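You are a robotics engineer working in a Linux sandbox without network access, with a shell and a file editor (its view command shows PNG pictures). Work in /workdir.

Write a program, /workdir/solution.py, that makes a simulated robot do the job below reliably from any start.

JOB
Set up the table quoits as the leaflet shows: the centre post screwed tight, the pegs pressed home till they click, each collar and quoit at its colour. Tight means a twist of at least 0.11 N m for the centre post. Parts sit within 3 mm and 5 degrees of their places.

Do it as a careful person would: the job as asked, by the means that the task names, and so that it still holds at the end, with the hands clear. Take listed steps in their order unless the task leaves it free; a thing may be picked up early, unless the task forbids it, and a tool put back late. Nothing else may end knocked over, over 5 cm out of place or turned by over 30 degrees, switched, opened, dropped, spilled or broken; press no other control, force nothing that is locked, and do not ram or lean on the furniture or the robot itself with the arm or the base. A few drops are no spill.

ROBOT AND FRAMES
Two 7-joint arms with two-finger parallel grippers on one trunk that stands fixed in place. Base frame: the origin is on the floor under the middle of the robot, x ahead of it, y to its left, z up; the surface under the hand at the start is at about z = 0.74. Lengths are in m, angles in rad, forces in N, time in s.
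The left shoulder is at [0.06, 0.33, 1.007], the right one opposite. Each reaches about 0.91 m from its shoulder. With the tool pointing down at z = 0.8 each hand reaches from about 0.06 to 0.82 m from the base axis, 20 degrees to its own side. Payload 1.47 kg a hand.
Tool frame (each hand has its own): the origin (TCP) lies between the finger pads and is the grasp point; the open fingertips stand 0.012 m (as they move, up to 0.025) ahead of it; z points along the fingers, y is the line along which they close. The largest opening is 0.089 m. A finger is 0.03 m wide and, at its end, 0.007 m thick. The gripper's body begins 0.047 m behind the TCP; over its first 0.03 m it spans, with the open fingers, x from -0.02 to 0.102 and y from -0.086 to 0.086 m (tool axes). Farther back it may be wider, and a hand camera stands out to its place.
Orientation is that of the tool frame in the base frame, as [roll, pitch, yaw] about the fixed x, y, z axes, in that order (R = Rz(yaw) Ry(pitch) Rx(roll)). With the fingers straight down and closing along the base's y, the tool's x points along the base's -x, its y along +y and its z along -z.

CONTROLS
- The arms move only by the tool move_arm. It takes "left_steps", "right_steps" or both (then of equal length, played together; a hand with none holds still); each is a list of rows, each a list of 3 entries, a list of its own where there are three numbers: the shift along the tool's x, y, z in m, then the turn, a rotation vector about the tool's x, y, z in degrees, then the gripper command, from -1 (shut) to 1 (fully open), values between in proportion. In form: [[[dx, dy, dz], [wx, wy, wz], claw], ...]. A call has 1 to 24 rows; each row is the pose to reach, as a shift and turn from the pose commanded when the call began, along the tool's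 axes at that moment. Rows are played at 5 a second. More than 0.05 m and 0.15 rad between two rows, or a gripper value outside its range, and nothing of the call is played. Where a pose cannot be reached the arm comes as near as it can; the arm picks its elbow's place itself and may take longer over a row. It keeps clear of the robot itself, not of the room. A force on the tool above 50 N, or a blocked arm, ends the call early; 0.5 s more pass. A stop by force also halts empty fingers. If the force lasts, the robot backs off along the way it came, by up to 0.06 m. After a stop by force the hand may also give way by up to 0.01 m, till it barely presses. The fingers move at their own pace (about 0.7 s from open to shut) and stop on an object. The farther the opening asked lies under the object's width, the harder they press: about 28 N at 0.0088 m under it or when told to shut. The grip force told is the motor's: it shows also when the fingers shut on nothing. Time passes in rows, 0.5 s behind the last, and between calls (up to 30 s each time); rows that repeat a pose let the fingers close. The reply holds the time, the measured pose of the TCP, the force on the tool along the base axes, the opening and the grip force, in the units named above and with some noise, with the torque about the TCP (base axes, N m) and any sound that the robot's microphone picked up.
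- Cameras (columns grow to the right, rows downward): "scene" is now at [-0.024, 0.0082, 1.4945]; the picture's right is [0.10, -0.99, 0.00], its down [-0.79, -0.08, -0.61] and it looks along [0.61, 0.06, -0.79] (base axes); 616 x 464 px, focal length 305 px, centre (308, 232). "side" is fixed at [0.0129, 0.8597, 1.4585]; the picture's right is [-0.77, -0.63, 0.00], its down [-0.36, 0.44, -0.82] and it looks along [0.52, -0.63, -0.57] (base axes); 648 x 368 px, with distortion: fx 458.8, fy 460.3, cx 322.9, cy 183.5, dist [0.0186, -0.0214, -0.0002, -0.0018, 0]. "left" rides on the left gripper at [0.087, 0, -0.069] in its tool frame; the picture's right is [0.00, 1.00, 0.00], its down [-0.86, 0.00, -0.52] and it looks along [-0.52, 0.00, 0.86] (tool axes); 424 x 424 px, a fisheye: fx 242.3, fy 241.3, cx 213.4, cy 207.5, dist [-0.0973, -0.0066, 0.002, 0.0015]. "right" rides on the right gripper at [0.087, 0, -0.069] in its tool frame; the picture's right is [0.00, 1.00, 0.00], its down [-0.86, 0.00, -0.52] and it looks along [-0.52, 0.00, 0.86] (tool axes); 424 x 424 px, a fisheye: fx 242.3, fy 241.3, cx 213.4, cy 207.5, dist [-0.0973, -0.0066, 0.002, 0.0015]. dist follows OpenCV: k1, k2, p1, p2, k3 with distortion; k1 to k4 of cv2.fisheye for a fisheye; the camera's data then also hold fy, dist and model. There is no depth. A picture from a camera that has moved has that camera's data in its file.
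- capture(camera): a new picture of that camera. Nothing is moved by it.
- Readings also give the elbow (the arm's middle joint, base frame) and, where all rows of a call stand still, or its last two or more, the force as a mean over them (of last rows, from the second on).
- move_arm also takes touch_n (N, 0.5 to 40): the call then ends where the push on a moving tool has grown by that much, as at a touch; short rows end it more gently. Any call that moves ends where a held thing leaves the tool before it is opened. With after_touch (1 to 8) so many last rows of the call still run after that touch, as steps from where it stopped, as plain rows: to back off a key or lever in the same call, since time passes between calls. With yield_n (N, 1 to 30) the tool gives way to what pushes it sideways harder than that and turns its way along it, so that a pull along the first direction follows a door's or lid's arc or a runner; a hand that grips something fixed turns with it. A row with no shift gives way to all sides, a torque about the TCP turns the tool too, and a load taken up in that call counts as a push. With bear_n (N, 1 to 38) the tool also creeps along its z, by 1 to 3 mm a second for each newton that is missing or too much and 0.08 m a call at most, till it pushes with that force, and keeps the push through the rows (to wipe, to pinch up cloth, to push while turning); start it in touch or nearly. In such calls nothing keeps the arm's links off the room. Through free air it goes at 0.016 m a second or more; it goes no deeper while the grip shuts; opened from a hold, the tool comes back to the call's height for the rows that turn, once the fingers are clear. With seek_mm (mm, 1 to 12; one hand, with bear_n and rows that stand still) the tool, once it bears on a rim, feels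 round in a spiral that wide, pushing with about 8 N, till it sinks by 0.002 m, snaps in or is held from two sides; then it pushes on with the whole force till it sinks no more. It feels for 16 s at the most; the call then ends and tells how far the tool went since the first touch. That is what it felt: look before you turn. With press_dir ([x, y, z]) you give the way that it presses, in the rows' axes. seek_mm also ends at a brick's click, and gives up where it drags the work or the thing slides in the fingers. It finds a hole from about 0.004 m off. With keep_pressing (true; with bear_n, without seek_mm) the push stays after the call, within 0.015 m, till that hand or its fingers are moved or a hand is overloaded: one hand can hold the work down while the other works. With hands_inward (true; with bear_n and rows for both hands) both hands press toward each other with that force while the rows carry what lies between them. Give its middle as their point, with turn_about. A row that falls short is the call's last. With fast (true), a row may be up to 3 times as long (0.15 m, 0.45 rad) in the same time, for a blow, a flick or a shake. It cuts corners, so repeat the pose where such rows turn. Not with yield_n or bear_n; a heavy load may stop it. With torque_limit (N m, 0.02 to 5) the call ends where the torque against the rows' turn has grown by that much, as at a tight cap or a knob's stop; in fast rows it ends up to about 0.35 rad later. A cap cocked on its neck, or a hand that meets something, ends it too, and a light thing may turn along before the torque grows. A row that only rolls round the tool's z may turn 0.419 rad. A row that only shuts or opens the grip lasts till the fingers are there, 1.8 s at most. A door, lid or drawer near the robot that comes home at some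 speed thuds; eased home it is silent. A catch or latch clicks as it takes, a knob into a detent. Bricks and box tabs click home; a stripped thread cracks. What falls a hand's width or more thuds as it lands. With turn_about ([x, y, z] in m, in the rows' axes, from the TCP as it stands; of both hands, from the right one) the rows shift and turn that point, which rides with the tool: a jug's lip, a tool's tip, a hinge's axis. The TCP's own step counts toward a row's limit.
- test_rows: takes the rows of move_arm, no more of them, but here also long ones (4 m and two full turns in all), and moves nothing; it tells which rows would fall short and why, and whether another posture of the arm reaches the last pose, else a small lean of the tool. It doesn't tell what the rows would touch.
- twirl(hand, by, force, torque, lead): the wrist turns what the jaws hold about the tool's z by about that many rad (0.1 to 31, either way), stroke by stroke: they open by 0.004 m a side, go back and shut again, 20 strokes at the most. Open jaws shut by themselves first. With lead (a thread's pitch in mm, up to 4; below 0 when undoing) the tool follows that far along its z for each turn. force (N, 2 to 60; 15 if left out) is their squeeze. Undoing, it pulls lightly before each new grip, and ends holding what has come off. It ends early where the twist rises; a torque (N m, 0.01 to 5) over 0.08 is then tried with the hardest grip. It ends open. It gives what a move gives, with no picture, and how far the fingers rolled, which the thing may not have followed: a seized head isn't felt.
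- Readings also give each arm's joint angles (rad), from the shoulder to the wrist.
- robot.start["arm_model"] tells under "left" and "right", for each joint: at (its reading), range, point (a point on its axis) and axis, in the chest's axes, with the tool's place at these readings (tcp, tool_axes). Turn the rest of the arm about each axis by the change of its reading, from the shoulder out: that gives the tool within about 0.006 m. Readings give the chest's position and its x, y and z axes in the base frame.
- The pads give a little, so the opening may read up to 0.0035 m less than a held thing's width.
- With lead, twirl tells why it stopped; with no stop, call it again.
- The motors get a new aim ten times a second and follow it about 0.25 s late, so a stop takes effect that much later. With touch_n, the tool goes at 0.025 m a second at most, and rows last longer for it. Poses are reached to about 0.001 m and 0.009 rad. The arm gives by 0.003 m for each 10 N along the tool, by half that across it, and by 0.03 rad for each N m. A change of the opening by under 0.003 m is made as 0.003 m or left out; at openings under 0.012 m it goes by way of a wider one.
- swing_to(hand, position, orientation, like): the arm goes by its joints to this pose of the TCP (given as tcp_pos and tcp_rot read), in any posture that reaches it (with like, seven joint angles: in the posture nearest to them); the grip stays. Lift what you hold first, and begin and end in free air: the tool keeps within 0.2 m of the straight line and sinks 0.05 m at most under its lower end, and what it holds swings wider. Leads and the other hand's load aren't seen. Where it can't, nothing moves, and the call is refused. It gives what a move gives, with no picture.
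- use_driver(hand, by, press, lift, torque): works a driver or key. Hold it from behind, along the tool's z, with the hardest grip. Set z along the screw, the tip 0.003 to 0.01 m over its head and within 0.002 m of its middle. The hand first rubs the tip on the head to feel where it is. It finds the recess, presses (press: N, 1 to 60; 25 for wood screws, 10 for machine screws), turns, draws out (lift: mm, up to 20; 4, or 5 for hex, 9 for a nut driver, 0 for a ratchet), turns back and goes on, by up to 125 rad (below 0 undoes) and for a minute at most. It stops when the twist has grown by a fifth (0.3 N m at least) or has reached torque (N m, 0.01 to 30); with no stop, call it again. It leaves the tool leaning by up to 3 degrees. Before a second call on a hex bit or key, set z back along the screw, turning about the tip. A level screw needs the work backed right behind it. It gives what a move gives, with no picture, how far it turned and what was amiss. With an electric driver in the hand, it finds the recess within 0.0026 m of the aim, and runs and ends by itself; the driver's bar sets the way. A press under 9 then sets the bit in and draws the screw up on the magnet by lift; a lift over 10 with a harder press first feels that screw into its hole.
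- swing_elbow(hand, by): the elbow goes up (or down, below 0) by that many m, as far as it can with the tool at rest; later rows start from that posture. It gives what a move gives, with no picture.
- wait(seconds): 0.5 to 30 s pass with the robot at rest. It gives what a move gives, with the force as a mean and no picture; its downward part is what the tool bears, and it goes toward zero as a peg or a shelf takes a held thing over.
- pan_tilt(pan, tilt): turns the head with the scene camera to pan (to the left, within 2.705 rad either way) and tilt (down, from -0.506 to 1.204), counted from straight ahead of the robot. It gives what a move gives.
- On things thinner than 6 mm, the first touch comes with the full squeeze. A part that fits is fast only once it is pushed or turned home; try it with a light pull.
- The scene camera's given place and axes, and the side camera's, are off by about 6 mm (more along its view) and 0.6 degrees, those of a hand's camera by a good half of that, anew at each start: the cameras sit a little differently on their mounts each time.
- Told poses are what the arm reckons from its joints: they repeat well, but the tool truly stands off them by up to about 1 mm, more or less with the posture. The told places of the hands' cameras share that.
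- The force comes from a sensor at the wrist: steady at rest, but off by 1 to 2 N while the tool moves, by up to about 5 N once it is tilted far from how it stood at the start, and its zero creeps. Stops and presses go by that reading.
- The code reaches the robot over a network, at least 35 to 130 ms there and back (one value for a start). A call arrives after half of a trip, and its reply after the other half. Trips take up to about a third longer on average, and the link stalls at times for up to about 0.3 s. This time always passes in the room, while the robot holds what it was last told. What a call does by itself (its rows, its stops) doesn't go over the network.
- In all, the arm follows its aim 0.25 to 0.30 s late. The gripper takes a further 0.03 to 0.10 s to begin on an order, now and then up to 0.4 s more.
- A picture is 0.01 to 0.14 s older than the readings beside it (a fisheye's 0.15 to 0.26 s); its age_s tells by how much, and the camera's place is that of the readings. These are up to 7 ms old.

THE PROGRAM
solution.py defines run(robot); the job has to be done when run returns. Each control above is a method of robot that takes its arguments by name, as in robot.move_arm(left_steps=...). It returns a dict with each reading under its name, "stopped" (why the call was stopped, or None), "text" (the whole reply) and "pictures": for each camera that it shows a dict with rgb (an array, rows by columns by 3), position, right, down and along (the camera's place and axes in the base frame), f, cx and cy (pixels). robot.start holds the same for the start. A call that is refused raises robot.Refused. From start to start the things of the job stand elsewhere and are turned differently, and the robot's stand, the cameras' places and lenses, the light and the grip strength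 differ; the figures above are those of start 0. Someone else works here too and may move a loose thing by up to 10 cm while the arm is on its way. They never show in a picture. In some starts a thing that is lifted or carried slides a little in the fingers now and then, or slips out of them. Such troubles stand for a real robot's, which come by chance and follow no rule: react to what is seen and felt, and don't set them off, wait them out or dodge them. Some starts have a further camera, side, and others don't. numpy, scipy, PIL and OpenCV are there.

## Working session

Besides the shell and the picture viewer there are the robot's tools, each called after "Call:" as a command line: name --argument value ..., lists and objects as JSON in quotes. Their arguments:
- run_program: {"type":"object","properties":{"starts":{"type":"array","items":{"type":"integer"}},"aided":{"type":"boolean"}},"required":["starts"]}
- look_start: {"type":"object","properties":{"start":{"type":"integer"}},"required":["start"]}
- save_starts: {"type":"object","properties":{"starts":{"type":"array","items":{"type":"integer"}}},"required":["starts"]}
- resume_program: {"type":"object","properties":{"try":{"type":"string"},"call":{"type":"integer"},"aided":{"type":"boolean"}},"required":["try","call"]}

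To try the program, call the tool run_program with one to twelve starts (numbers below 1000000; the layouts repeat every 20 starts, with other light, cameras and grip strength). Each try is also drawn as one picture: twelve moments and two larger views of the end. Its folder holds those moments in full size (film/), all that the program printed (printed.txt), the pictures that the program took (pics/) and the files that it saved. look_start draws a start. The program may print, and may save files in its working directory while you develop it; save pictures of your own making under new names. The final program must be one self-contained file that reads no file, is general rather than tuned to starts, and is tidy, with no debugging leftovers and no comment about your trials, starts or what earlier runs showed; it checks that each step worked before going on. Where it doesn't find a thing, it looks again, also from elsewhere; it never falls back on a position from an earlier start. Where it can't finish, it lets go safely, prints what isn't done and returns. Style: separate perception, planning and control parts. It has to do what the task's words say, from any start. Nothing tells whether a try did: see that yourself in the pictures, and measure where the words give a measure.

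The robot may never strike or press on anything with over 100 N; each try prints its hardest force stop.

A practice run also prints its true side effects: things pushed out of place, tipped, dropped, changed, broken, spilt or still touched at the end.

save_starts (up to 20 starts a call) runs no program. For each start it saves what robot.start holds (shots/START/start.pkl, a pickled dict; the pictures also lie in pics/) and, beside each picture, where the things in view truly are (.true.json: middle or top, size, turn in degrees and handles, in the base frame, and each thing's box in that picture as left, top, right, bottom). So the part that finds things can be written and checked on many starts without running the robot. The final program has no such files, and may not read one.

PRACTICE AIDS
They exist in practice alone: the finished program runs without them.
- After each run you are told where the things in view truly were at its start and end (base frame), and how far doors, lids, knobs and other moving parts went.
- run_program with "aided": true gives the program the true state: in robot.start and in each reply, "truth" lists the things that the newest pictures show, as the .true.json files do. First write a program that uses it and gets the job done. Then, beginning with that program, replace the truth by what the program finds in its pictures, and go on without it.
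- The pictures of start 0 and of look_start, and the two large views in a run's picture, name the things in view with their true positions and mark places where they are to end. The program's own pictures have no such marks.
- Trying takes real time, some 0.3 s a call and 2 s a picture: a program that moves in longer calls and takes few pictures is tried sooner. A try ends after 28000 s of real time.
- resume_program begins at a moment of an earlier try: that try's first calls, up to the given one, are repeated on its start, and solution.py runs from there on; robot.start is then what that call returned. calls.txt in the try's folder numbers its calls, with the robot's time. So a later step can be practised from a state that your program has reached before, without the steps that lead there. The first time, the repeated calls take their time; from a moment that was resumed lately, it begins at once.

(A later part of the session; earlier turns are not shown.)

```bash
cd /workdir && cat src/20_vision.py src/30_scene.py
```

```text
# ----------------------------------------------------------------------------
# Perception: pictures, edge fitting and search
# ----------------------------------------------------------------------------

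TABLE_COLOUR = np.array([0.85, 1.0, 0.88], np.float32)
# colour: (middle hue, hue range with full score, with no score, saturation with no score, with full score)
HUES = {"wood": (30, 11, 16, 0.16, 0.32), "round wood": (40, 20, 38, 0.12, 0.24), "table": (135, 45, 70, 0.05, 0.1),
        "yellow": (54, 9, 14, 0.3, 0.5), "red": (-8, 17, 26, 0.25, 0.45),
        "green": (138, 28, 45, 0.24, 0.42), "blue": (222, 20, 35, 0.25, 0.45)}


class Camera:
    """What is learnt about a hand camera: how it sits on its mount, and its colour cast."""

    def __init__(self):
        self.mount = np.eye(4)
        self.table_colour = None

    def balance(self, rgb):
        """The picture scaled so that the table top has its standard colour."""
        pixels = cv2.blur(rgb, (5, 5))[20:290:3, 60:364:3].reshape(-1, 3)
        pixels = pixels[pixels.mean(1) > 35]
        chroma = pixels / pixels.sum(1, keepdims=True)
        if self.table_colour is None:
            greenness = np.where(np.ptp(chroma, axis=1) < 0.11, chroma[:, 1], 0)
            low, high = np.percentile(greenness, (78, 95))
            self.table_colour = np.median(pixels[(greenness >= low) & (greenness <= high)], axis=0)
        for _ in range(3):
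            near = np.linalg.norm((chroma - self.table_colour / self.table_colour.sum()) * (1, 2, 1), axis=1) < 0.025
            if near.mean() > 0.05:
                self.table_colour = np.median(pixels[near], axis=0)
        return rgb * (TABLE_COLOUR / self.table_colour)


class View:
    """A picture of a hand camera, with the hand's pose and opening at the time."""

    def __init__(self, picture, camera, tool, opening):
        self.camera, self.tool, self.opening = camera, tool, opening
        self.told = frame(picture["position"])
        axes = np.column_stack([picture["right"], picture["down"], picture["along"]])
        self.told[:3, :3] = Rotation.from_matrix(axes).as_matrix()
        self.focal = np.array([picture["f"], picture.get("fy", picture["f"])])
        self.centre = np.array([picture["cx"], picture["cy"]])
        self.distortion = np.r_[np.asarray(picture["dist"])[::-1], 1.0]
        self.rgb = camera.balance(np.asarray(picture["rgb"], np.float32))
        self.hsv = cv2.cvtColor(cv2.GaussianBlur(self.rgb, (0, 0), 0.7), cv2.COLOR_RGB2HSV)
        self.scores = {}

    @property
    def pose(self):
        return self.told @ self.camera.mount

    def project(self, points, pose=None):
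        local = apply(inverse(self.pose if pose is None else pose), points)
        radius = np.linalg.norm(local[..., :2], axis=-1, keepdims=True) + 1e-12
        angle = np.minimum(np.arctan2(radius, local[..., 2:]), 1.5)
        return self.centre + self.focal * local[..., :2] / radius * angle * np.polyval(self.distortion, angle ** 2)

    def sees(self, points, spheres=NO_SPHERES):
        """Which points are in the picture and hidden neither by the hand nor by the spheres."""
        pixels = self.project(points)
        seen = (np.linalg.norm(pixels - self.centre, axis=1) < 222) & (abs(pixels - 212) < 205).all(1)
        eye = self.pose[:3, 3]
        origin = apply(inverse(self.tool), eye)
        rays = (points - eye) @ self.tool[:3, :3] + 1e-12
        for low, high in hand_boxes(self.opening)[:13]:
            a, b = (low - 0.0012 - origin) / rays, (high + 0.0012 - origin) / rays
            enter, leave = np.minimum(a, b).max(1), np.maximum(a, b).min(1)
            seen &= ~((enter < leave) & (enter < 1) & (leave > 0))
        if len(spheres):
            centres = spheres[:, :3] - eye
            along = unit(points - eye) @ centres.T
            hit = (centres ** 2).sum(1) - along ** 2 < (spheres[:, 3] + 0.001) ** 2
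            seen &= ~(hit & (along > 0) & (along < np.linalg.norm(points - eye, axis=1)[:, None] - 0.002)).any(1)
        return seen

    def score(self, colour):
        """How much each pixel is of that colour, from 0 to about 1."""
        if colour not in self.scores:
            self.scores[colour] = self._score(colour).astype(np.float32)
        return self.scores[colour]

    def _score(self, colour):
        hue, saturation, value = np.moveaxis(self.hsv, 2, 0)
        if colour == "light":
            return np.log(value + 0.05)
        if colour == "grey":
            return ramp(saturation, 0.3, 0.18) * (1 - self.score("table"))
        if colour == "white":
            return self.score("grey") * ramp(value, 0.75, 1.1)
        if colour == "white edge":
            return self.score("grey") * np.clip(np.log(value / 0.35 + 1e-6), 0, 1.5)
        middle, full, none, pale, vivid = HUES[colour]
        score = ramp(abs((hue - middle + 180) % 360 - 180), none, full) * ramp(saturation, pale, vivid)
        if colour == "table":
            score = score * ramp(saturation, 0.42, 0.3)
        return score * (ramp(value, 0.2, 0.35) if colour == "blue" else ramp(value, 0.08, 0.16))


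def sample(image, pixels):
    pixels = pixels.astype(np.float32)
    return cv2.remap(image, pixels[..., 0], pixels[..., 1], cv2.INTER_LINEAR)


class Edges:
    """Where one view shows a shape's edges, sought within reach pixels of where they are expected."""

    def __init__(self, view, shape, pose, reach, spheres):
        self.view = view
        groups = shape.edges(apply(inverse(pose), view.pose[:3, 3]))
        colours = np.concatenate([[group[0]] * len(group[1]) for group in groups])
        points, tangents, outward = (np.vstack([group[i] for group in groups]) for i in (1, 2, 3))
        seen = view.sees(apply(pose, points), spheres)
        self.expected = int(seen.sum())
        colours, points, tangents, outward = colours[seen], points[seen], tangents[seen], outward[seen]
        pixels = view.project(apply(pose, points))
        normals = unit(view.project(apply(pose, points + 1e-4 * tangents)) - pixels) @ np.array([[0, 1], [-1, 0]])
        away = view.project(apply(pose, points + 1e-4 * unit(outward))) - pixels
        normals *= np.sign((away * normals).sum(1, keepdims=True))
        offsets, found = self._search(colours, pixels, normals, reach) if self.expected else (np.zeros(0), seen[seen])
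        self.points, self.normals = points[found], normals[found]
        self.targets = (pixels + offsets[:, None] * normals)[found]

    def _search(self, colours, pixels, normals, reach):
        steps = np.arange(-reach - 4, reach + 4.01, 0.5)
        lines = pixels[:, None] + steps[:, None] * normals[:, None]
        profile = np.zeros(lines.shape[:2], np.float32)
        for colour in set(colours):
            profile[colours == colour] = sample(self.view.score("white edge" if colour == "white" else colour), lines[colours == colour])
        fall = cv2.filter2D(profile, -1, np.array([[1, 1, 1, 1, 0.5, 0, -0.5, -1, -1, -1, -1]]) / 4.5)
        rgb = sample(self.view.rgb, lines)
        # Gloss hides the colour of round wood, so there any sharp change counts too.
        change = cv2.filter2D(np.log(rgb + 0.1), -1, np.array([[1, 1, 1, 0, -1, -1, -1]]) / 3)
        change = np.minimum(np.linalg.norm(change, axis=2), 0.4) * (colours == "round wood")[:, None]
        strength = (0.7 * fall + 1.5 * change) * (abs(steps) <= reach)
        best = np.clip(np.argmax(strength * (1 - 0.3 * (steps / reach) ** 2), axis=1), 8, len(steps) - 9)
        rows = np.arange(len(best))
        window = rgb[rows[:, None], best[:, None] + np.arange(-5, 6)]
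        contrast = window[:, :2].mean(1) - window[:, -2:].mean(1)
        slope = np.maximum(((window[:, :-2] - window[:, 2:]) * contrast[:, None]).sum(2), 0) ** 3 + 1e-15
        return steps[best] + slope @ np.arange(-2, 2.01, 0.5) / slope.sum(1), strength[rows, best] > 0.21

    def errors(self, pose, camera=None):
        return ((self.view.project(apply(pose, self.points), camera) - self.targets) * self.normals).sum(1)


def solve(errors, start, spread, scale):
    """Robust least squares of pixel errors; each unknown is held to zero within its spread."""
    x, spread = np.array(start, float), np.asarray(spread, float)
    for _ in range(4):
        now = errors(x)
        jacobian = np.column_stack([(errors(x + step) - now) / 1e-6 for step in 1e-6 * np.eye(len(x))]) * spread
        weights = 1 / (1 + (now / scale) ** 2) ** 2
        normal = (jacobian.T * weights) @ jacobian + np.eye(len(x))
        x -= spread * np.linalg.solve(normal, (jacobian.T * weights) @ now + x / spread)
    return x


class Fit:
    """The pose near a guess at which a shape's edges match the views.

    spread tells how far the guess may be off along and about its own axes.
    A seventh unknown takes up the blur that makes a thing look fatter or thinner.
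    match is the share of the edge points in sight that the views confirm.
    """

    def __init__(self, shape, guess, views, spread, spheres=NO_SPHERES, reach=8):
        x = np.zeros(7)
        spread = np.r_[np.maximum(spread, 1e-6), 0.2]

        def pose(x):
            return guess @ frame(x[:3], x[3:6])

        def errors(x):
            return np.concatenate([e.errors(pose(x)) for e in edges]) + x[6]

        for width in (reach, 0.7 * reach, 0.45 * reach, 2.5, 2):
            width = max(2, round(width))
            edges = [Edges(view, shape, pose(x), width, spheres) for view in views]
            x = solve(errors, x, spread, 0.6 * width)
        self.pose = pose(x)
        self.confirmed = int((abs(errors(x)) < 1.3).sum())
        self.expected = sum(e.expected for e in edges)
        self.match = self.confirmed / max(self.expected, 25)


def flat(shift, turn=0.0, height=0.0, lean=0.0):
    """The spread of a guess for a thing that lies or stands."""
    return np.array([shift, shift, height, lean, lean, turn])


def calibrate(views, shape, guess):
    """Find how a camera sits on its mount from views of one level thing; gives the thing's pose and the match."""
    camera = views[0].camera
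    start = camera.mount
    spread = np.r_[[0.003] * 3, [0.007] * 3, 0.02, 0.02, 0.1, [0.0003] * 3 * len(views)]

    def pose(x):
        return guess @ frame((x[6], x[7], 0), (0, 0, x[8]))

    def errors(x):
        mount = start @ frame(x[:3], x[3:6])
        return np.concatenate([e.errors(pose(x), shifted(e.view.told @ mount, slip))
                               for e, slip in zip(edges, x[9:].reshape(-1, 3))])

    x = np.zeros(len(spread))
    own = [Fit(shape, guess, [view], flat(0.01, 0.05, 0.004, 0.01), reach=14).pose for view in views]
    for reach, scale in ((3, 30.0), (3, 3.0), (3, 1.0)):
        edges = [Edges(view, shape, near, reach, NO_SPHERES) for view, near in zip(views, own)]
        x = solve(errors, x, spread, scale)
    match = (abs(errors(x)) < 1.2).sum() / max(sum(e.expected for e in edges), 1)
    return start @ frame(x[:3], x[3:6]), pose(x), match


class Plan:
    """The table as the views show it from straight above."""
    cell = 0.0025
    corner = np.array([0.30, -0.80])
    size = (280, 680)

    def __init__(self, views):
        self.views = views
        self.cells = np.stack(np.indices(self.size), axis=-1) * self.cell + self.corner
        self.lookups = {}
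        self.bare = self.score("table", TABLE) > 0.5
        top = self.filled(np.vstack(self.patches(self.bare, 0.004) or [self.cells.reshape(-1, 2)]))
        grey = (self.score("grey", TRAY) > 0.5) & top
        # The leaflet stands up, so in the table's plane it seems to reach far back.
        self.leaflet = next((patch for patch in self.patches(grey, 0.012) if patch[:, 0].max() > 0.95), None)
        self.field = top if self.leaflet is None else top & ~self.filled(self.leaflet, 0.01)
        self.trays = self.patches(grey & self.field, 0.02, bridge=0.06)

    def _lookup(self, z):
        if z not in self.lookups:
            points = np.dstack([self.cells, np.full(self.size, z)])
            coarse = points[::2, ::2]
            self.lookups[z] = []
            for view in self.views:
                rays = coarse.reshape(-1, 3) - view.pose[:3, 3]
                weight = view.sees(coarse.reshape(-1, 3)) * (unit(rays)[:, 2] < -0.5) / (rays ** 2).sum(1) ** 2
                weight = weight.reshape(coarse.shape[:2]).repeat(2, 0).repeat(2, 1).astype(np.float32)
                self.lookups[z].append((view.project(points), weight))
        return self.lookups[z]

    def layers(self, colour, z):
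        """For each view: the colour's score at that height, and how well the view shows each cell."""
        return [(sample(view.score(colour), pixels), weight) for view, (pixels, weight) in zip(self.views, self._lookup(z))]

    def score(self, colour, z):
        layers = self.layers(colour, z)
        return sum(score * weight for score, weight in layers) / (sum(weight for _, weight in layers) + 1e-6)

    def filled(self, points, margin=0.0):
        """The cells within a margin of the convex hull of some points."""
        cells = np.round((points - self.corner) / self.cell).astype(np.int32)[:, ::-1]
        mask = cv2.fillConvexPoly(np.zeros(self.size, np.uint8), cv2.convexHull(cells.copy()), 1)
        return cv2.distanceTransform(1 - mask, cv2.DIST_L2, 3) * self.cell <= margin

    def peaks(self, score, least, count, apart):
        score = score * self.field
        for _ in range(count):
            cell = np.unravel_index(np.argmax(score), score.shape)
            if score[cell] < least:
                return
            yield cell
            score[np.linalg.norm(self.cells - self.cells[cell], axis=-1) < apart] = -1

    def lying(self, shape, count=4):
        """Likely poses of a thing that lies flat, the best first."""
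        z = TRAY + 0.009
        scores = {colour: self.score(colour, z) for colour, _, _ in shape.stencil}
        radius = int(max(np.linalg.norm(points, axis=1).max() for _, _, points in shape.stencil) / self.cell) + 2
        best, best_yaw = np.full(self.size, -1.0), np.zeros(self.size)
        for yaw in shape.yaws:
            kernels = {colour: np.zeros((2 * radius + 1,) * 2, np.float32) for colour in scores}
            for colour, weight, points in shape.stencil:
                cells = np.round(points @ frame(turn=yaw * UP)[:2, :2].T / self.cell).astype(int) + radius
                np.add.at(kernels[colour], tuple(cells.T), weight / len(points))
            total = sum(cv2.filter2D(scores[colour], -1, kernels[colour], borderType=cv2.BORDER_CONSTANT) for colour in scores)
            best_yaw[total > best] = yaw
            best = np.maximum(best, total)
        best = cv2.GaussianBlur(best, (0, 0), 0.8)
        return [frame((*self.cells[cell], TRAY + shape.height / 2 - 0.002), best_yaw[cell] * UP)
                for cell in self.peaks(best, 0.2, count, 0.025)]

    def standing(self, count=10):
        """Likely places of upright sticks: wood at every height in every view, and none round the tip."""
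        layers = [layer for z in (RACK + 0.02, RACK + 0.04, RACK + 0.056) for layer in self.layers("round wood", z)]
        seen = sum((weight > 0).astype(np.float32) for _, weight in layers)
        doubt = sum((1 - score) * (weight > 0) for score, weight in layers) / np.maximum(seen, 1)
        ring = cv2.circle(np.zeros((13, 13), np.float32), (6, 6), 6, 1)
        free = np.max([cv2.filter2D((1 - score) * (weight > 0), -1, ring / ring.sum()) * score
                       for score, weight in layers[-len(self.views):]], axis=0)
        likely = cv2.GaussianBlur(np.exp(-8 * doubt) * free ** 2 * (seen >= 6), (0, 0), 1.0)
        return [self.cells[cell] for cell in self.peaks(likely, 0.05, count, 0.022)]

    def patches(self, mask, least_area, bridge=0.0):
        """The cells of each large patch of a mask, as points, with gaps up to bridge closed."""
        mask = cv2.morphologyEx(mask.astype(np.uint8), cv2.MORPH_OPEN, np.ones((5, 5), np.uint8))
        mask = cv2.morphologyEx(mask, cv2.MORPH_CLOSE, np.ones((int(bridge / self.cell) | 1,) * 2, np.uint8))
        count, labels, stats, _ = cv2.connectedComponentsWithStats(mask)
        order = sorted(range(1, count), key=lambda i: -stats[i, cv2.CC_STAT_AREA])
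        return [self.cells[labels == i] for i in order if stats[i, cv2.CC_STAT_AREA] * self.cell ** 2 > least_area]


# ----------------------------------------------------------------------------
# Perception: what is where
# ----------------------------------------------------------------------------

class Part:
    """A part of the kit. seat is its pose on the cross, once it has been put there."""

    def __init__(self, name, shape):
        self.name, self.shape = name, shape
        self.pose = None
        self.seat = None
        self.held = False
        self.views = []            # the views that show it where it now is
        self.missed = []           # the hand's poses at grasps that failed

    @property
    def spheres(self):
        return carried(self.pose, self.shape.spheres)


class Scene:
    def __init__(self):
        self.cross = Part("lower bar", Cross(LOWER_BAR, None))
        self.upper = Part("upper bar", UPPER_BAR)
        self.post = Part("centre post", POST)
        self.pegs = [Part("peg", PEG) for _ in range(4)]
        self.collars = {colour: Part(colour + " collar", Collar(colour)) for colour in SEATS}
        self.quoits = {colour: Part(colour + " quoit", Quoit(colour)) for colour in SEATS}
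        self.parts = [self.upper, self.post, *self.pegs, *self.collars.values(), *self.quoits.values()]
        self.leaflet = NO_SPHERES
        self.rack = NO_SPHERES
        self.trays = np.zeros(Plan.size, bool)
        self.bare = np.zeros(Plan.size, bool)

    def loose(self, parts=None):
        return [part for part in parts or self.parts if part.seat is None and not part.held]

    def spheres(self, *left_out):
        """Everything known that stands on the table or is held, but for the parts named."""
        parts = [part for part in [self.cross, *self.parts] if part.pose is not None and part not in left_out]
        return np.vstack([self.leaflet, self.rack] + [part.spheres for part in parts])

    def hiding(self, *left_out):
        """The spheres that may hide a thing from a camera above the table."""
        return self.spheres(*left_out)[len(self.leaflet):]

    @staticmethod
    def _at(raster, points):
        cells = np.round((np.asarray(points)[:, :2] - Plan.corner) / Plan.cell).astype(int)
        return raster[tuple(np.clip(cells, 0, np.array(Plan.size) - 1).T)]

    def floor(self, points):
        return np.where(self._at(self.trays, points), TRAY, TABLE)

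    def is_bare(self, points):
        return self._at(self.bare, points).all()

    def move_cross(self, pose):
        self.cross.pose = pose
        for part in self.parts:
            if part.seat is not None:
                part.pose = pose @ part.seat

    def fix(self, part, seat):
        part.seat, part.held, part.views = seat, False, []
        part.pose = self.cross.pose @ seat
        if part is self.upper:
            self.cross.shape = Cross(LOWER_BAR, UPPER_BAR)

    def read_surroundings(self, plan):
        """Map the trays, the bare table top and the leaflet."""
        self.bare = plan.bare
        self.trays = np.zeros(Plan.size, bool)
        for patch in plan.trays:
            self.trays |= plan.filled(cv2.boxPoints(cv2.minAreaRect(patch.astype(np.float32))), 0.009)
        if plan.leaflet is not None:
            hull = cv2.convexHull(plan.leaflet.astype(np.float32))[:, 0]
            corners = np.column_stack([hull, np.full(len(hull), TABLE)])
            # Its foot is the line of support, facing the robot, along which the outline runs longest.
            feet = []
            for yaw in np.radians(np.arange(-35, 36)):
                local = apply(frame(turn=-yaw * UP), corners)
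                front = local[local[:, 0] < local[:, 0].min() + 0.012]
                feet.append((np.ptp(front[:, 1]) - 5 * np.ptp(front[:, 0]), yaw, front))
            _, yaw, front = max(feet, key=lambda foot: foot[0])
            sheet = grid([0], front[:, 1].mean() + np.arange(-0.23, 0.24, 0.02), np.arange(0, 0.3, 0.02))
            sheet[:, 0] = 0.3 * sheet[:, 2] + front[:, 0].min() + 0.012
            self.leaflet = balls(apply(frame(TABLE * UP, yaw * UP), sheet), 0.012)

    def track_cross(self, views, reach=8):
        """Update the cross from views that show it about where it was."""
        spheres = self.hiding(self.cross, *[self.upper] * (self.upper.seat is not None))
        fit = Fit(self.cross.shape, self.cross.pose, views, flat(0.01, 0.05, 0.0003), spheres, reach)
        if fit.match < 0.5 or fit.confirmed < 40:
            return False
        self.move_cross(shifted(fit.pose, (DECK - Bar.height / 2 - fit.pose[2, 3]) * UP))
        return True

    def find_cross(self, plan):
        known = self.cross.pose
        for guess in plan.lying(self.cross.shape):
            self.move_cross(shifted(guess, (DECK - Bar.height / 2 - guess[2, 3]) * UP))
            if self.track_cross(nearest_views(plan.views, guess, 1), reach=10):
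                return True
        self.cross.pose = known
        if known is not None:
            self.move_cross(known)
        return False

    def fit_loose(self, part, guess, views, reach=8):
        """Fit a loose part; None where the views do not bear it out."""
        if isinstance(part.shape, Stick):
            spread, least = flat(0.008, 0, 0.0005, 0.004), 0.5
        elif isinstance(part.shape, Bar):
            spread, least = np.array([0.01, 0.01, 0.005, 0.15, 0.04, 0.05]), 0.5
        else:
            spread, least = flat(0.008, 0, 0.005, 0.15), 0.6
        spheres = self.hiding(part)
        fit = Fit(part.shape, guess, views, spread, spheres, reach)
        if not isinstance(part.shape, Stick) and lean_of(fit.pose) < 0.2:
            # Most things lie level; clear of a tray's edge it takes strong evidence to think otherwise.
            floors = self.floor(carried(fit.pose, part.shape.spheres))
            even = np.ptp(floors) == 0
            height = min((TABLE, TRAY), key=lambda floor: abs(floor + part.shape.height / 2 - fit.pose[2, 3]))
            level = frame((*fit.pose[:2, 3], (floors[0] if even else height) + part.shape.height / 2), yaw_of(fit.pose) * UP)
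            lying = Fit(part.shape, level, views, flat(0.008, spread[5]), spheres, 4)
            if lying.match > fit.match - (0.15 if even else 0.04):
                fit = lying
        plausible = TABLE < fit.pose[2, 3] < RACK + 0.005 + part.shape.height / 2 and lean_of(fit.pose) < 0.8
        return fit if plausible and fit.match >= least else None

    def fit_seated(self, part, views):
        """Fit a part about its seat on the cross."""
        spread = flat(0.004, 0.02 * (part is self.upper), 0.003, 0.08)
        return Fit(part.shape, part.pose, views, spread, self.hiding(part, *[self.cross] * (part is self.upper)), 6)

    def track(self, part, view):
        """Update a loose part from a new view; False where it is no longer about where it was."""
        alone = self.fit_loose(part, part.pose, [view])
        if alone is None:
            return False
        views = nearest_views(part.views, part.pose, 2) + [view]
        joint = self.fit_loose(part, alone.pose, views, reach=4)
        if joint and distance(joint.pose, alone.pose) < 0.004 and joint.match > 0.8 * alone.match:
            part.pose, part.views = joint.pose, views
        else:
            part.pose, part.views = alone.pose, [view]
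        return True

    def find_lying(self, part, plan):
        for guess in plan.lying(part.shape):
            views = nearest_views(plan.views, guess, 2)
            fit = self.fit_loose(part, guess, views)
            if fit:
                part.pose, part.views = fit.pose, views
                return

    def find_sticks(self, plan):
        wanted = self.loose([self.post, *self.pegs])
        fitted = [part.pose[:2, 3] for part in (self.post, *self.pegs) if part.seat is not None]
        places = [place for place in plan.standing() if all(np.linalg.norm(place - other) > 0.03 for other in fitted)]
        kinds = {part.shape: part for part in wanted}
        found = []
        for place in places:
            for shape, part in kinds.items():
                guess = frame((*place, (RACK - TENON if shape is PEG else TRAY) + shape.height / 2))
                views = nearest_views(plan.views, guess, 4)
                fit = self.fit_loose(part, guess, views, reach=9)
                if fit and fit.match > 0.62:
                    found.append((fit.match, shape, fit.pose, views))
        for _, shape, pose, views in sorted(found, key=lambda entry: -entry[0]):
            taken = any(part.pose is not None and distance(part.pose, pose) < 0.015 for part in wanted)
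            free = [part for part in wanted if part.shape is shape and part.pose is None]
            if free and not taken:
                free[0].pose, free[0].views = pose, views
        row = np.array([peg.pose[:3, 3] for peg in self.loose(self.pegs) if peg.pose is not None])
        if len(row) == len(self.pegs):
            along = np.linalg.svd(row - row.mean(0))[2][0]
            rack = frame((*row.mean(0)[:2], RACK - 0.004), np.arctan2(along[1], along[0]) * UP)
            self.rack = carried(rack, balls(grid(np.linspace(-0.096, 0.096, 28), np.linspace(-0.011, 0.011, 4), [0]), 0.004))

    def find_parts(self, plan):
        """Forget where the loose parts were, and find them anew."""
        for part in self.loose():
            part.pose, part.views = None, []
        if self.loose([self.post, *self.pegs]):
            self.find_sticks(plan)
        for part in self.loose():
            if not isinstance(part.shape, Stick):
                self.find_lying(part, plan)


def nearest_views(views, pose, count):
    """The views that show a place best."""
    points = pose[:3, 3] + circle(0.02, count=8)
    return sorted(views, key=lambda view: distance(view.pose, pose) / (view.sees(points).mean() + 0.01))[:count]
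```

```bash
cd /workdir && cat src/40_plan.py src/50_control.py
```

```text
# ----------------------------------------------------------------------------
# Planning: reach, clearance, grips and routes
# ----------------------------------------------------------------------------

FINGERS_DOWN = np.diag([1.0, -1.0, -1.0, 1.0])
HEADINGS = np.radians(np.arange(0, 360, 10))
TILTS = np.radians([0, 8, 14, 20, 27, 34])
LONGEST_STRETCH = 0.644
OVERHEAD = DECK + POST.height + 0.014      # nothing of the kit stands higher than this


def hand_pose(position, heading, tilt=0.0):
    """Fingers down with the camera toward the heading, and the fingertips tilted that way too."""
    return frame(position, heading * UP) @ frame(turn=(0, -tilt, 0)) @ FINGERS_DOWN


def bearing(hand, position):
    offset = position - SHOULDER[hand]
    return np.arctan2(offset[1], offset[0])


def coordinates(pose, near):
    """A hand's pose as position, heading (the one next to near) and tilt vector."""
    tilt = turn_between(-UP, pose[:3, 2])
    return np.r_[pose[:3, 3], near + wrap(yaw_of(frame(turn=-tilt) @ pose) - near), tilt[:2]]


def from_coordinates(values):
    return frame(values[:3], (*values[4:], 0)) @ hand_pose((0, 0, 0), values[3])


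def stretch_and_twist(hand, pose):
    """How far the wrist is from the shoulder at a pose, and how far the last joint is turned."""
    axis = pose[:3, 2]
    flange = pose[:3, 3] - 0.247 * axis - SHOULDER[hand]
    outward = unit(flange - axis * (flange @ axis))
    return np.linalg.norm(flange - 0.076 * outward), np.arccos(np.clip(outward @ pose[:3, 0], -1, 1))


def strain(hand, pose):
    """How awkward a pose is for an arm; infinite where it is out of reach."""
    stretch, twist = stretch_and_twist(hand, pose)
    if stretch > LONGEST_STRETCH or twist > 2.6 or pose[0, 3] < 0.25:
        return np.inf
    return 1.5 * ramp(stretch, 0.61, LONGEST_STRETCH) ** 2 + 0.05 * twist ** 2 + ramp(twist, 2.0, 2.6)


def clearance(pose, opening, spheres):
    """The least gap between the hand and the spheres, up to 0.05 m."""
    local = (spheres[:, :3] - pose[:3, 3]) @ pose[:3, :3]
    gap = 0.05
    for low, high in hand_boxes(opening):
        outside = np.maximum(np.maximum(low - local, local - high), 0)
        gap = min(gap, (np.sqrt((outside ** 2).sum(1)) - spheres[:, 3]).min(initial=gap))
    return gap


def around(spheres, position, radius):
    return spheres[np.linalg.norm(spheres[:, :2] - position[:2], axis=1) < radius]


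def crowding(gap, wanted):
    return np.inf if gap < 0.0012 else 3 * ramp(gap, wanted, 0) ** 2


def floor_gap(scene, pose, width, opening):
    """How far the fingertips stay above the table or tray while they close."""
    tips = np.vstack([grid((-0.016, 0, 0.016), np.outer((-1, 1), (gap / 2, gap / 2 + 0.008)).ravel(), [fingertip(gap)])
                      for gap in (width, opening)])
    points = apply(pose, tips)
    return (points[:, 2] - scene.floor(points)).min()


def hand_on(shape, heading, tilt, setback=0.0):
    """The hand's pose in the frame of a part that it grips."""
    turned = hand_pose((0, 0, 0), heading, tilt)
    if isinstance(shape, Stick):
        return frame((0, 0, shape.height / 2 - 0.021)) @ turned @ frame((0, 0, -0.006))
    # A flat part is taken as low as the lowest corner of the pads allows.
    depth = shape.height / 2 - 0.001
    behind = min(0.015, max(depth * np.tan(np.pi / 4 - tilt), 0.0012 / np.tan(tilt + 1e-6))) + setback
    corner = (-behind * np.cos(heading), -behind * np.sin(heading), -depth)
    return frame(corner) @ turned @ frame((0.015, 0, -fingertip(shape.width)))


class Grasp:
    def __init__(self, hand, on_part, opening, cost, skewed=False):
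        self.hand, self.on_part, self.opening, self.cost, self.skewed = hand, on_part, opening, cost, skewed


def grasps(scene, part, hand, tilt, skew=0.0):
    """The ways of a hand to take a part at that tilt, the best first.

    With skew the pads lean against the part's sides: good enough to fetch it nearer.
    """
    shape = part.shape
    spheres = around(scene.spheres(part), part.pose[:3, 3], 0.3)
    if isinstance(shape, Bar):
        ways = itertools.product((0, np.pi), (0.041, 0.05, 0.06))
    else:
        ways = itertools.product(HEADINGS, [0.0])
    found = []
    for heading, setback in ways:
        pose = part.pose @ hand_on(shape, heading, tilt, setback)
        grip_point = frame((0, 0, fingertip(shape.width) - 0.008))
        pose = pose @ grip_point @ frame(turn=(skew, 0, 0)) @ inverse(grip_point)
        cost = max(strain(hand, pose), strain(hand, shifted(pose, 0.05 * UP))) + 20 * setback + 8 * abs(skew)
        if not np.isfinite(cost):
            continue
        for play in (0.012, 0.007):
            opening = shape.width + play
            rise = max(0.0, 0.0008 - floor_gap(scene, pose, shape.width, opening))
            raised = shifted(pose, rise * UP)
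            gap = min(clearance(shifted(raised, up * UP), opening, spheres) for up in (0, 0.03))
            total = cost + crowding(gap, 0.012) + 4 * rise / 0.003 + 60 * (0.012 - play)
            if np.isfinite(total) and rise < shape.height / 2 - 0.002:
                found.append(Grasp(hand, inverse(part.pose) @ raised, opening, total, skew != 0))
    return sorted(found, key=lambda grasp: grasp.cost)


class Placing:
    """How a held part goes to its target: turned by spin about its axis, and let go drop above it."""

    def __init__(self, spin, drop, cost):
        self.spin, self.drop, self.cost = spin, drop, cost


def placing(scene, part, hand, on_part, target, spins=None):
    """The best way to bring a part that is held so to a target pose; None if there is none."""
    shape = part.shape
    spheres = around(scene.spheres(part), target[:3, 3], 0.3)
    threaded = isinstance(shape, (Collar, Quoit))
    if spins is None:
        spins = [0.0] if isinstance(shape, Bar) else HEADINGS
    best = None
    for spin in spins:
        pose = target @ frame(turn=spin * UP) @ on_part
        cost = max(strain(hand, pose), strain(hand, shifted(pose, (0.1 if threaded else 0.04) * UP)))
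        if not np.isfinite(cost) or (best and cost > best.cost):
            continue
        # A tall stick meets the palm before the ring is down, and the ring slides the rest.
        for drop in np.arange(0, 0.027, 0.002) if threaded else [0.0]:
            low = shifted(pose, drop * UP)
            gap = clearance(low, shape.width + 0.01, spheres[spheres[:, 2] > DECK] if threaded else spheres)
            if gap > 0.0025:
                gap = min(gap, clearance(shifted(low, 0.03 * UP), shape.width + 0.01, spheres))
                leaflet = clearance(low, shape.width + 0.01, scene.leaflet)
                total = cost + crowding(gap, 0.008) + crowding(leaflet, 0.035) + 100 * drop
                if np.isfinite(total) and (best is None or total < best.cost):
                    best = Placing(spin, drop, total)
                if gap > 0.004:
                    break
    return best


def transfer(scene, part, target, hands=HANDS, tilts=TILTS, skews=(0.0,), spins=None):
    """The best grasp from which a part can be brought to a target pose; None if there is none."""
    best, least = None, np.inf
    for tilt, hand, skew in itertools.product(tilts, hands, skews):
        if 3 * tilt > least:
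            break
        options = grasps(scene, part, hand, tilt, skew)
        for grasp in options:
            grasp.cost += sum(2.0 for failed in part.missed if np.allclose(failed[:3, :3], (part.pose @ grasp.on_part)[:3, :3], atol=0.3))
        for grasp in sorted(options, key=lambda grasp: grasp.cost)[:12 if isinstance(part.shape, Bar) else 1]:
            if grasp.cost + 3 * tilt < least:
                way = placing(scene, part, hand, grasp.on_part, target, spins)
                if way and grasp.cost + way.cost + 3 * tilt < least:
                    best, least = grasp, grasp.cost + way.cost + 3 * tilt
    return best


def resting_places(scene, part):
    """Poses on the bare table, near the robot's middle, where a part can be put down and taken again."""
    long = isinstance(part.shape, Bar)
    footprint = grid(np.arange(-0.14, 0.141, 0.01), (-0.03, 0, 0.03)) if long else \
        np.vstack([circle(radius)[:, :2] for radius in (0.015, 0.03, 0.045)])
    footprint = np.column_stack([footprint, np.zeros(len(footprint))])
    spheres = scene.spheres(part)
    places = []
    for x, y, yaw in itertools.product(np.arange(0.4, 0.8, 0.015), np.arange(-0.3, 0.7, 0.015),
                                       np.radians([-90, -45, 0, 45, 90]) if long else [0.0]):
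        pose = frame((x, y, TABLE + part.shape.height / 2), yaw * UP)
        points = apply(pose, footprint)
        if scene.is_bare(points):
            gap = np.linalg.norm(points[::3, None, :2] - around(spheres, pose[:3, 3], 0.25)[:, :2], axis=2).min(initial=0.04)
            if gap > 0.012:
                places.append((np.hypot(x - 0.5, y - scene.cross.pose[1, 3] / 2) - 3 * gap, pose))
    return [pose for _, pose in sorted(places, key=lambda entry: entry[0])]


def within_reach(hand, pose):
    """The pose, drawn back toward the shoulder as far as the arm needs."""
    for _ in range(40):
        if stretch_and_twist(hand, pose)[0] < LONGEST_STRETCH - 0.002:
            break
        pose = shifted(pose, 0.005 * unit((SHOULDER[hand] - pose[:3, 3]) * (1, 1, 0)))
    return pose


def viewpoint(scene, hand, point, height, heading, tilt):
    """A free pose with the camera at that height, looking at a point; None if there is none."""
    turned = hand_pose((0, 0, 0), heading, tilt)
    along = turned[:3, :3] @ CAMERA_ALONG
    pose = within_reach(hand, shifted(turned, point + along * (height - point[2]) / along[2] - turned[:3, :3] @ CAMERA_AT))
    free = np.isfinite(strain(hand, pose)) and clearance(pose, FULL_OPENING, scene.spheres()) > 0.015
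    return pose if free else None


def lowest_point(pose, opening, load):
    tips = apply(pose, grid((-0.015, 0.015), (-opening / 2, opening / 2), [fingertip(opening)]))
    held = carried(pose, load)
    return min(tips[:, 2].min(), (held[:, 2] - held[:, 3]).min(initial=np.inf))


def route(hand, start, goal, opening, spheres, load=NO_SPHERES):
    """Waypoints, as coordinates, that lead up, across and down to the goal; load is in the tool frame."""
    goal = coordinates(goal, bearing(hand, goal[:3, 3]))

    def is_free(a, b):
        count = int(max(np.linalg.norm((b - a)[:3]) / 0.015, abs(b - a)[3:].max() / 0.12)) + 2
        for values in np.linspace(a, b, count):
            pose = from_coordinates(values)
            near = around(spheres, values, 0.25)
            held = carried(pose, load[::1 + len(load) // 40])
            gaps = np.linalg.norm(held[:, None, :3] - near[:, :3], axis=2) - held[:, 3:] - near[:, 3]
            if min(clearance(pose, opening, near), gaps.min(initial=1)) < 0.01:
                return False
        return True

    def raised(end, rise, back):
        pose = from_coordinates(end)
        rise += max(0.0, OVERHEAD - lowest_point(pose, opening, load))
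        return np.r_[within_reach(hand, shifted(pose, (-back, 0, rise)))[:3, 3], end[3:]]

    for rise, back in ((0, 0), (0.02, 0), (0.04, 0), (0.02, 0.05), (0.06, 0.1), (0.12, 0.2)):
        middle = [raised(start, rise, 0), raised(start, rise, back), raised(goal, rise, back), raised(goal, rise, 0)]
        if all(is_free(a, b) for a, b in zip(middle, middle[1:])):
            return middle + [goal]
    raise Setback("there is no free way for the %s hand" % hand)

# ----------------------------------------------------------------------------
# Control: one arm with its hand and camera
# ----------------------------------------------------------------------------

class Link:
    """The robot, its latest readings, and how many clicks it has heard."""

    def __init__(self, robot):
        self.robot = robot
        self.readings = robot.start
        self.clicks = 0

    def call(self, control, **arguments):
        try:
            reply = getattr(self.robot, control)(**arguments)
        except self.robot.Refused as refusal:
            raise Setback("%s was refused: %s" % (control, refusal))
        if "left_tcp_pos" in reply:
            self.readings = reply
        for line in reply["text"].splitlines():
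            self.clicks += line.startswith("heard") and ("snap" in line or "click" in line)
        return reply


class Arm:
    def __init__(self, link, hand):
        self.link, self.hand = link, hand
        self.camera = Camera()
        self.aim = self.pose           # the commanded pose, which the robot does not tell
        self.asked = self.opening
        self.part = None
        self.on_part = None            # the hand's pose in the frame of the held part

    def reading(self, name):
        return np.array(self.link.readings["%s_%s" % (self.hand, name)])

    @property
    def pose(self):
        pose = frame(self.reading("tcp_pos"))
        pose[:3, :3] = Rotation.from_euler("xyz", self.reading("tcp_rot")).as_matrix()
        return pose

    @property
    def opening(self):
        return float(self.reading("gripper_width"))

    @property
    def force(self):
        return self.reading("force")

    @property
    def coordinates(self):
        wrist = self.reading("joint angles")[6] * (1 if self.hand == "left" else -1)
        return coordinates(self.aim, bearing(self.hand, self.aim[:3, 3]) + wrist)

    @property
    def held_pose(self):
        return self.pose @ inverse(self.on_part)

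    def _play(self, rows, **options):
        """Play rows of (shift, turn) in the tool's axes; gives why the call stopped, or None."""
        claw = float(np.clip(2 * self.asked / FULL_OPENING - 1, -1, 1))
        steps = [[[float(v) for v in shift], [float(v) for v in np.degrees(turn)], claw] for shift, turn in rows]
        stopped = self.link.call("move_arm", **{self.hand + "_steps": steps}, **options)["stopped"]
        self.aim = self.pose if stopped else self.aim @ frame(*rows[-1])
        if self.part is not None:
            self.part.pose = self.held_pose
            if self.opening < self.part.shape.width - 0.008:
                lost, _ = self.part, self.forget_part()
                lost.pose = None
                raise Setback("the %s left the fingers" % lost.name)
        return stopped

    def _rows(self, poses):
        steps = [inverse(self.aim) @ pose for pose in poses]
        return [(step[:3, 3], Rotation.from_matrix(step[:3, :3]).as_rotvec()) for step in steps]

    def forget_part(self):
        if self.part is not None:
            self.part.held, self.part.views = False, []
        self.part = self.on_part = None

    def follow(self, waypoints):
        """Go through free air by waypoints given as coordinates, and come to rest."""
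        stride = 0.025 if self.part else 0.04
        poses, here = [], self.coordinates
        for there in waypoints:
            span = max(np.linalg.norm((there - here)[:3]) / stride, np.linalg.norm((there - here)[3:]) / 0.125)
            if span > 0.02 or there is waypoints[-1]:
                count = int(np.ceil(span)) + 1
                shares = np.interp(np.arange(1, count + 1), (0, 1, count - 1, count), (0, 0.5, count - 1.5, count - 1)) / (count - 1) \
                    if count > 2 else np.arange(1, count + 1) / count
                poses += [from_coordinates(here + share * (there - here)) for share in shares]
                here = there
        poses += poses[-1:] * 2
        for first in range(0, len(poses), 24):
            stopped = self._play(self._rows(poses[first:first + 24]))
            if stopped:
                raise Setback("the %s arm was stopped: %s" % (self.hand, stopped))
        off = inverse(self.aim) @ self.pose
        turn = Rotation.from_matrix(off[:3, :3]).as_rotvec()
        if np.linalg.norm(off[:3, 3]) > 0.005 or np.linalg.norm(turn) > 0.04:
            self.aim = self.pose
            raise Setback("the %s arm fell short by %.3f m" % (self.hand, np.linalg.norm(off[:3, 3])))
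        self.aim = self.aim @ frame(0.25 * off[:3, 3], 0.25 * turn)

    def move(self, pose):
        self.follow([coordinates(pose, self.coordinates[3])])

    def trim(self, pose, tolerance=0.0005):
        """Come as near to a pose close by as the joints' steps allow."""
        for _ in range(3):
            error = pose[:3, 3] - self.pose[:3, 3]
            turn = Rotation.from_matrix(pose[:3, :3] @ self.pose[:3, :3].T).magnitude()
            if np.linalg.norm(error[:2]) < tolerance and abs(error[2]) < 0.002 and turn < 0.012:
                return
            self.move(pose)

    def feel(self, pose, force):
        """Go slowly to a pose; True where something was touched on the way."""
        here, there = self.coordinates, coordinates(pose, self.coordinates[3])
        count = int(np.clip(max(np.linalg.norm((there - here)[:3]) / 0.004, abs(there - here)[3:].max() / 0.05), 1, 21)) + 1
        poses = [from_coordinates(values) for values in np.linspace(here, there, count + 1)[1:]]
        return self._play(self._rows(poses + poses[-1:] * 2), touch_n=force) is not None

    def step(self, shift=(0, 0, 0), roll=0.0):
        """A small step of the commanded pose, also under load; the forces are read at rest after it."""
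        self._play([(self.aim[:3, :3].T @ shift, (0, 0, roll))] * 3)

    def _downward(self):
        return [float(v) for v in self.aim[:3, :3].T @ -UP]

    def seek(self, radius_mm, force):
        """Bear down and feel round for a hole."""
        self._play([((0, 0, 0), (0, 0, 0))] * 5, bear_n=force, seek_mm=radius_mm, press_dir=self._downward())
        self.aim = self.pose

    def roll(self, angle, **options):
        """Turn the tool about its own axis; True where the twist ended the turn."""
        count = int(np.ceil(abs(angle) / (0.2 if "torque_limit" in options else 0.4)))
        return self._play([((0, 0, 0), (0, 0, angle * i / count)) for i in range(1, count + 1)], **options) is not None

    def steady_twist(self):
        """The torque on the tool about the vertical, as the median of some readings at rest."""
        twists = [self.reading("torque")[2]]
        for _ in range(4):
            self.link.call("wait", seconds=0.5)
            twists.append(self.reading("torque")[2])
        return np.median(twists)

    def set_opening(self, opening):
        self.asked = min(opening, FULL_OPENING)
        self._play([((0, 0, 0), (0, 0, 0))])

    def bear(self, force):
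        """Push down with about that force; with 0, take a push back."""
        for _ in range(8):
            excess = self.force[2] - force
            if abs(excess) < 2:
                break
            self.step(np.clip(0.0005 * excess, -0.004, 0.008) * UP)

    def grip(self, part):
        """Shut the fingers on a part, which they centre and square up between them."""
        self.set_opening(0.0)
        if not -0.005 < self.opening - part.shape.width < 0.003:
            raise Setback("the fingers shut to %.4f m on the %s" % (self.opening, part.name))
        held = inverse(self.pose) @ part.pose
        axis = unit(held[:3, 2] * (1, 0, 1))
        across = np.array([0.0, np.sign(held[1, 1]) if isinstance(part.shape, Bar) else 1.0, 0.0])
        held[:3] = np.column_stack([np.cross(across, axis), across, axis, held[:3, 3] * (1, 0, 1)])
        self.part, self.on_part, part.held = part, inverse(held), True

    def release(self, opening):
        self.forget_part()
        self.set_opening(opening)

    def look(self):
        picture = self.link.call("capture", camera=self.hand)["pictures"][self.hand]
        return View(picture, self.camera, self.pose, self.opening)
```

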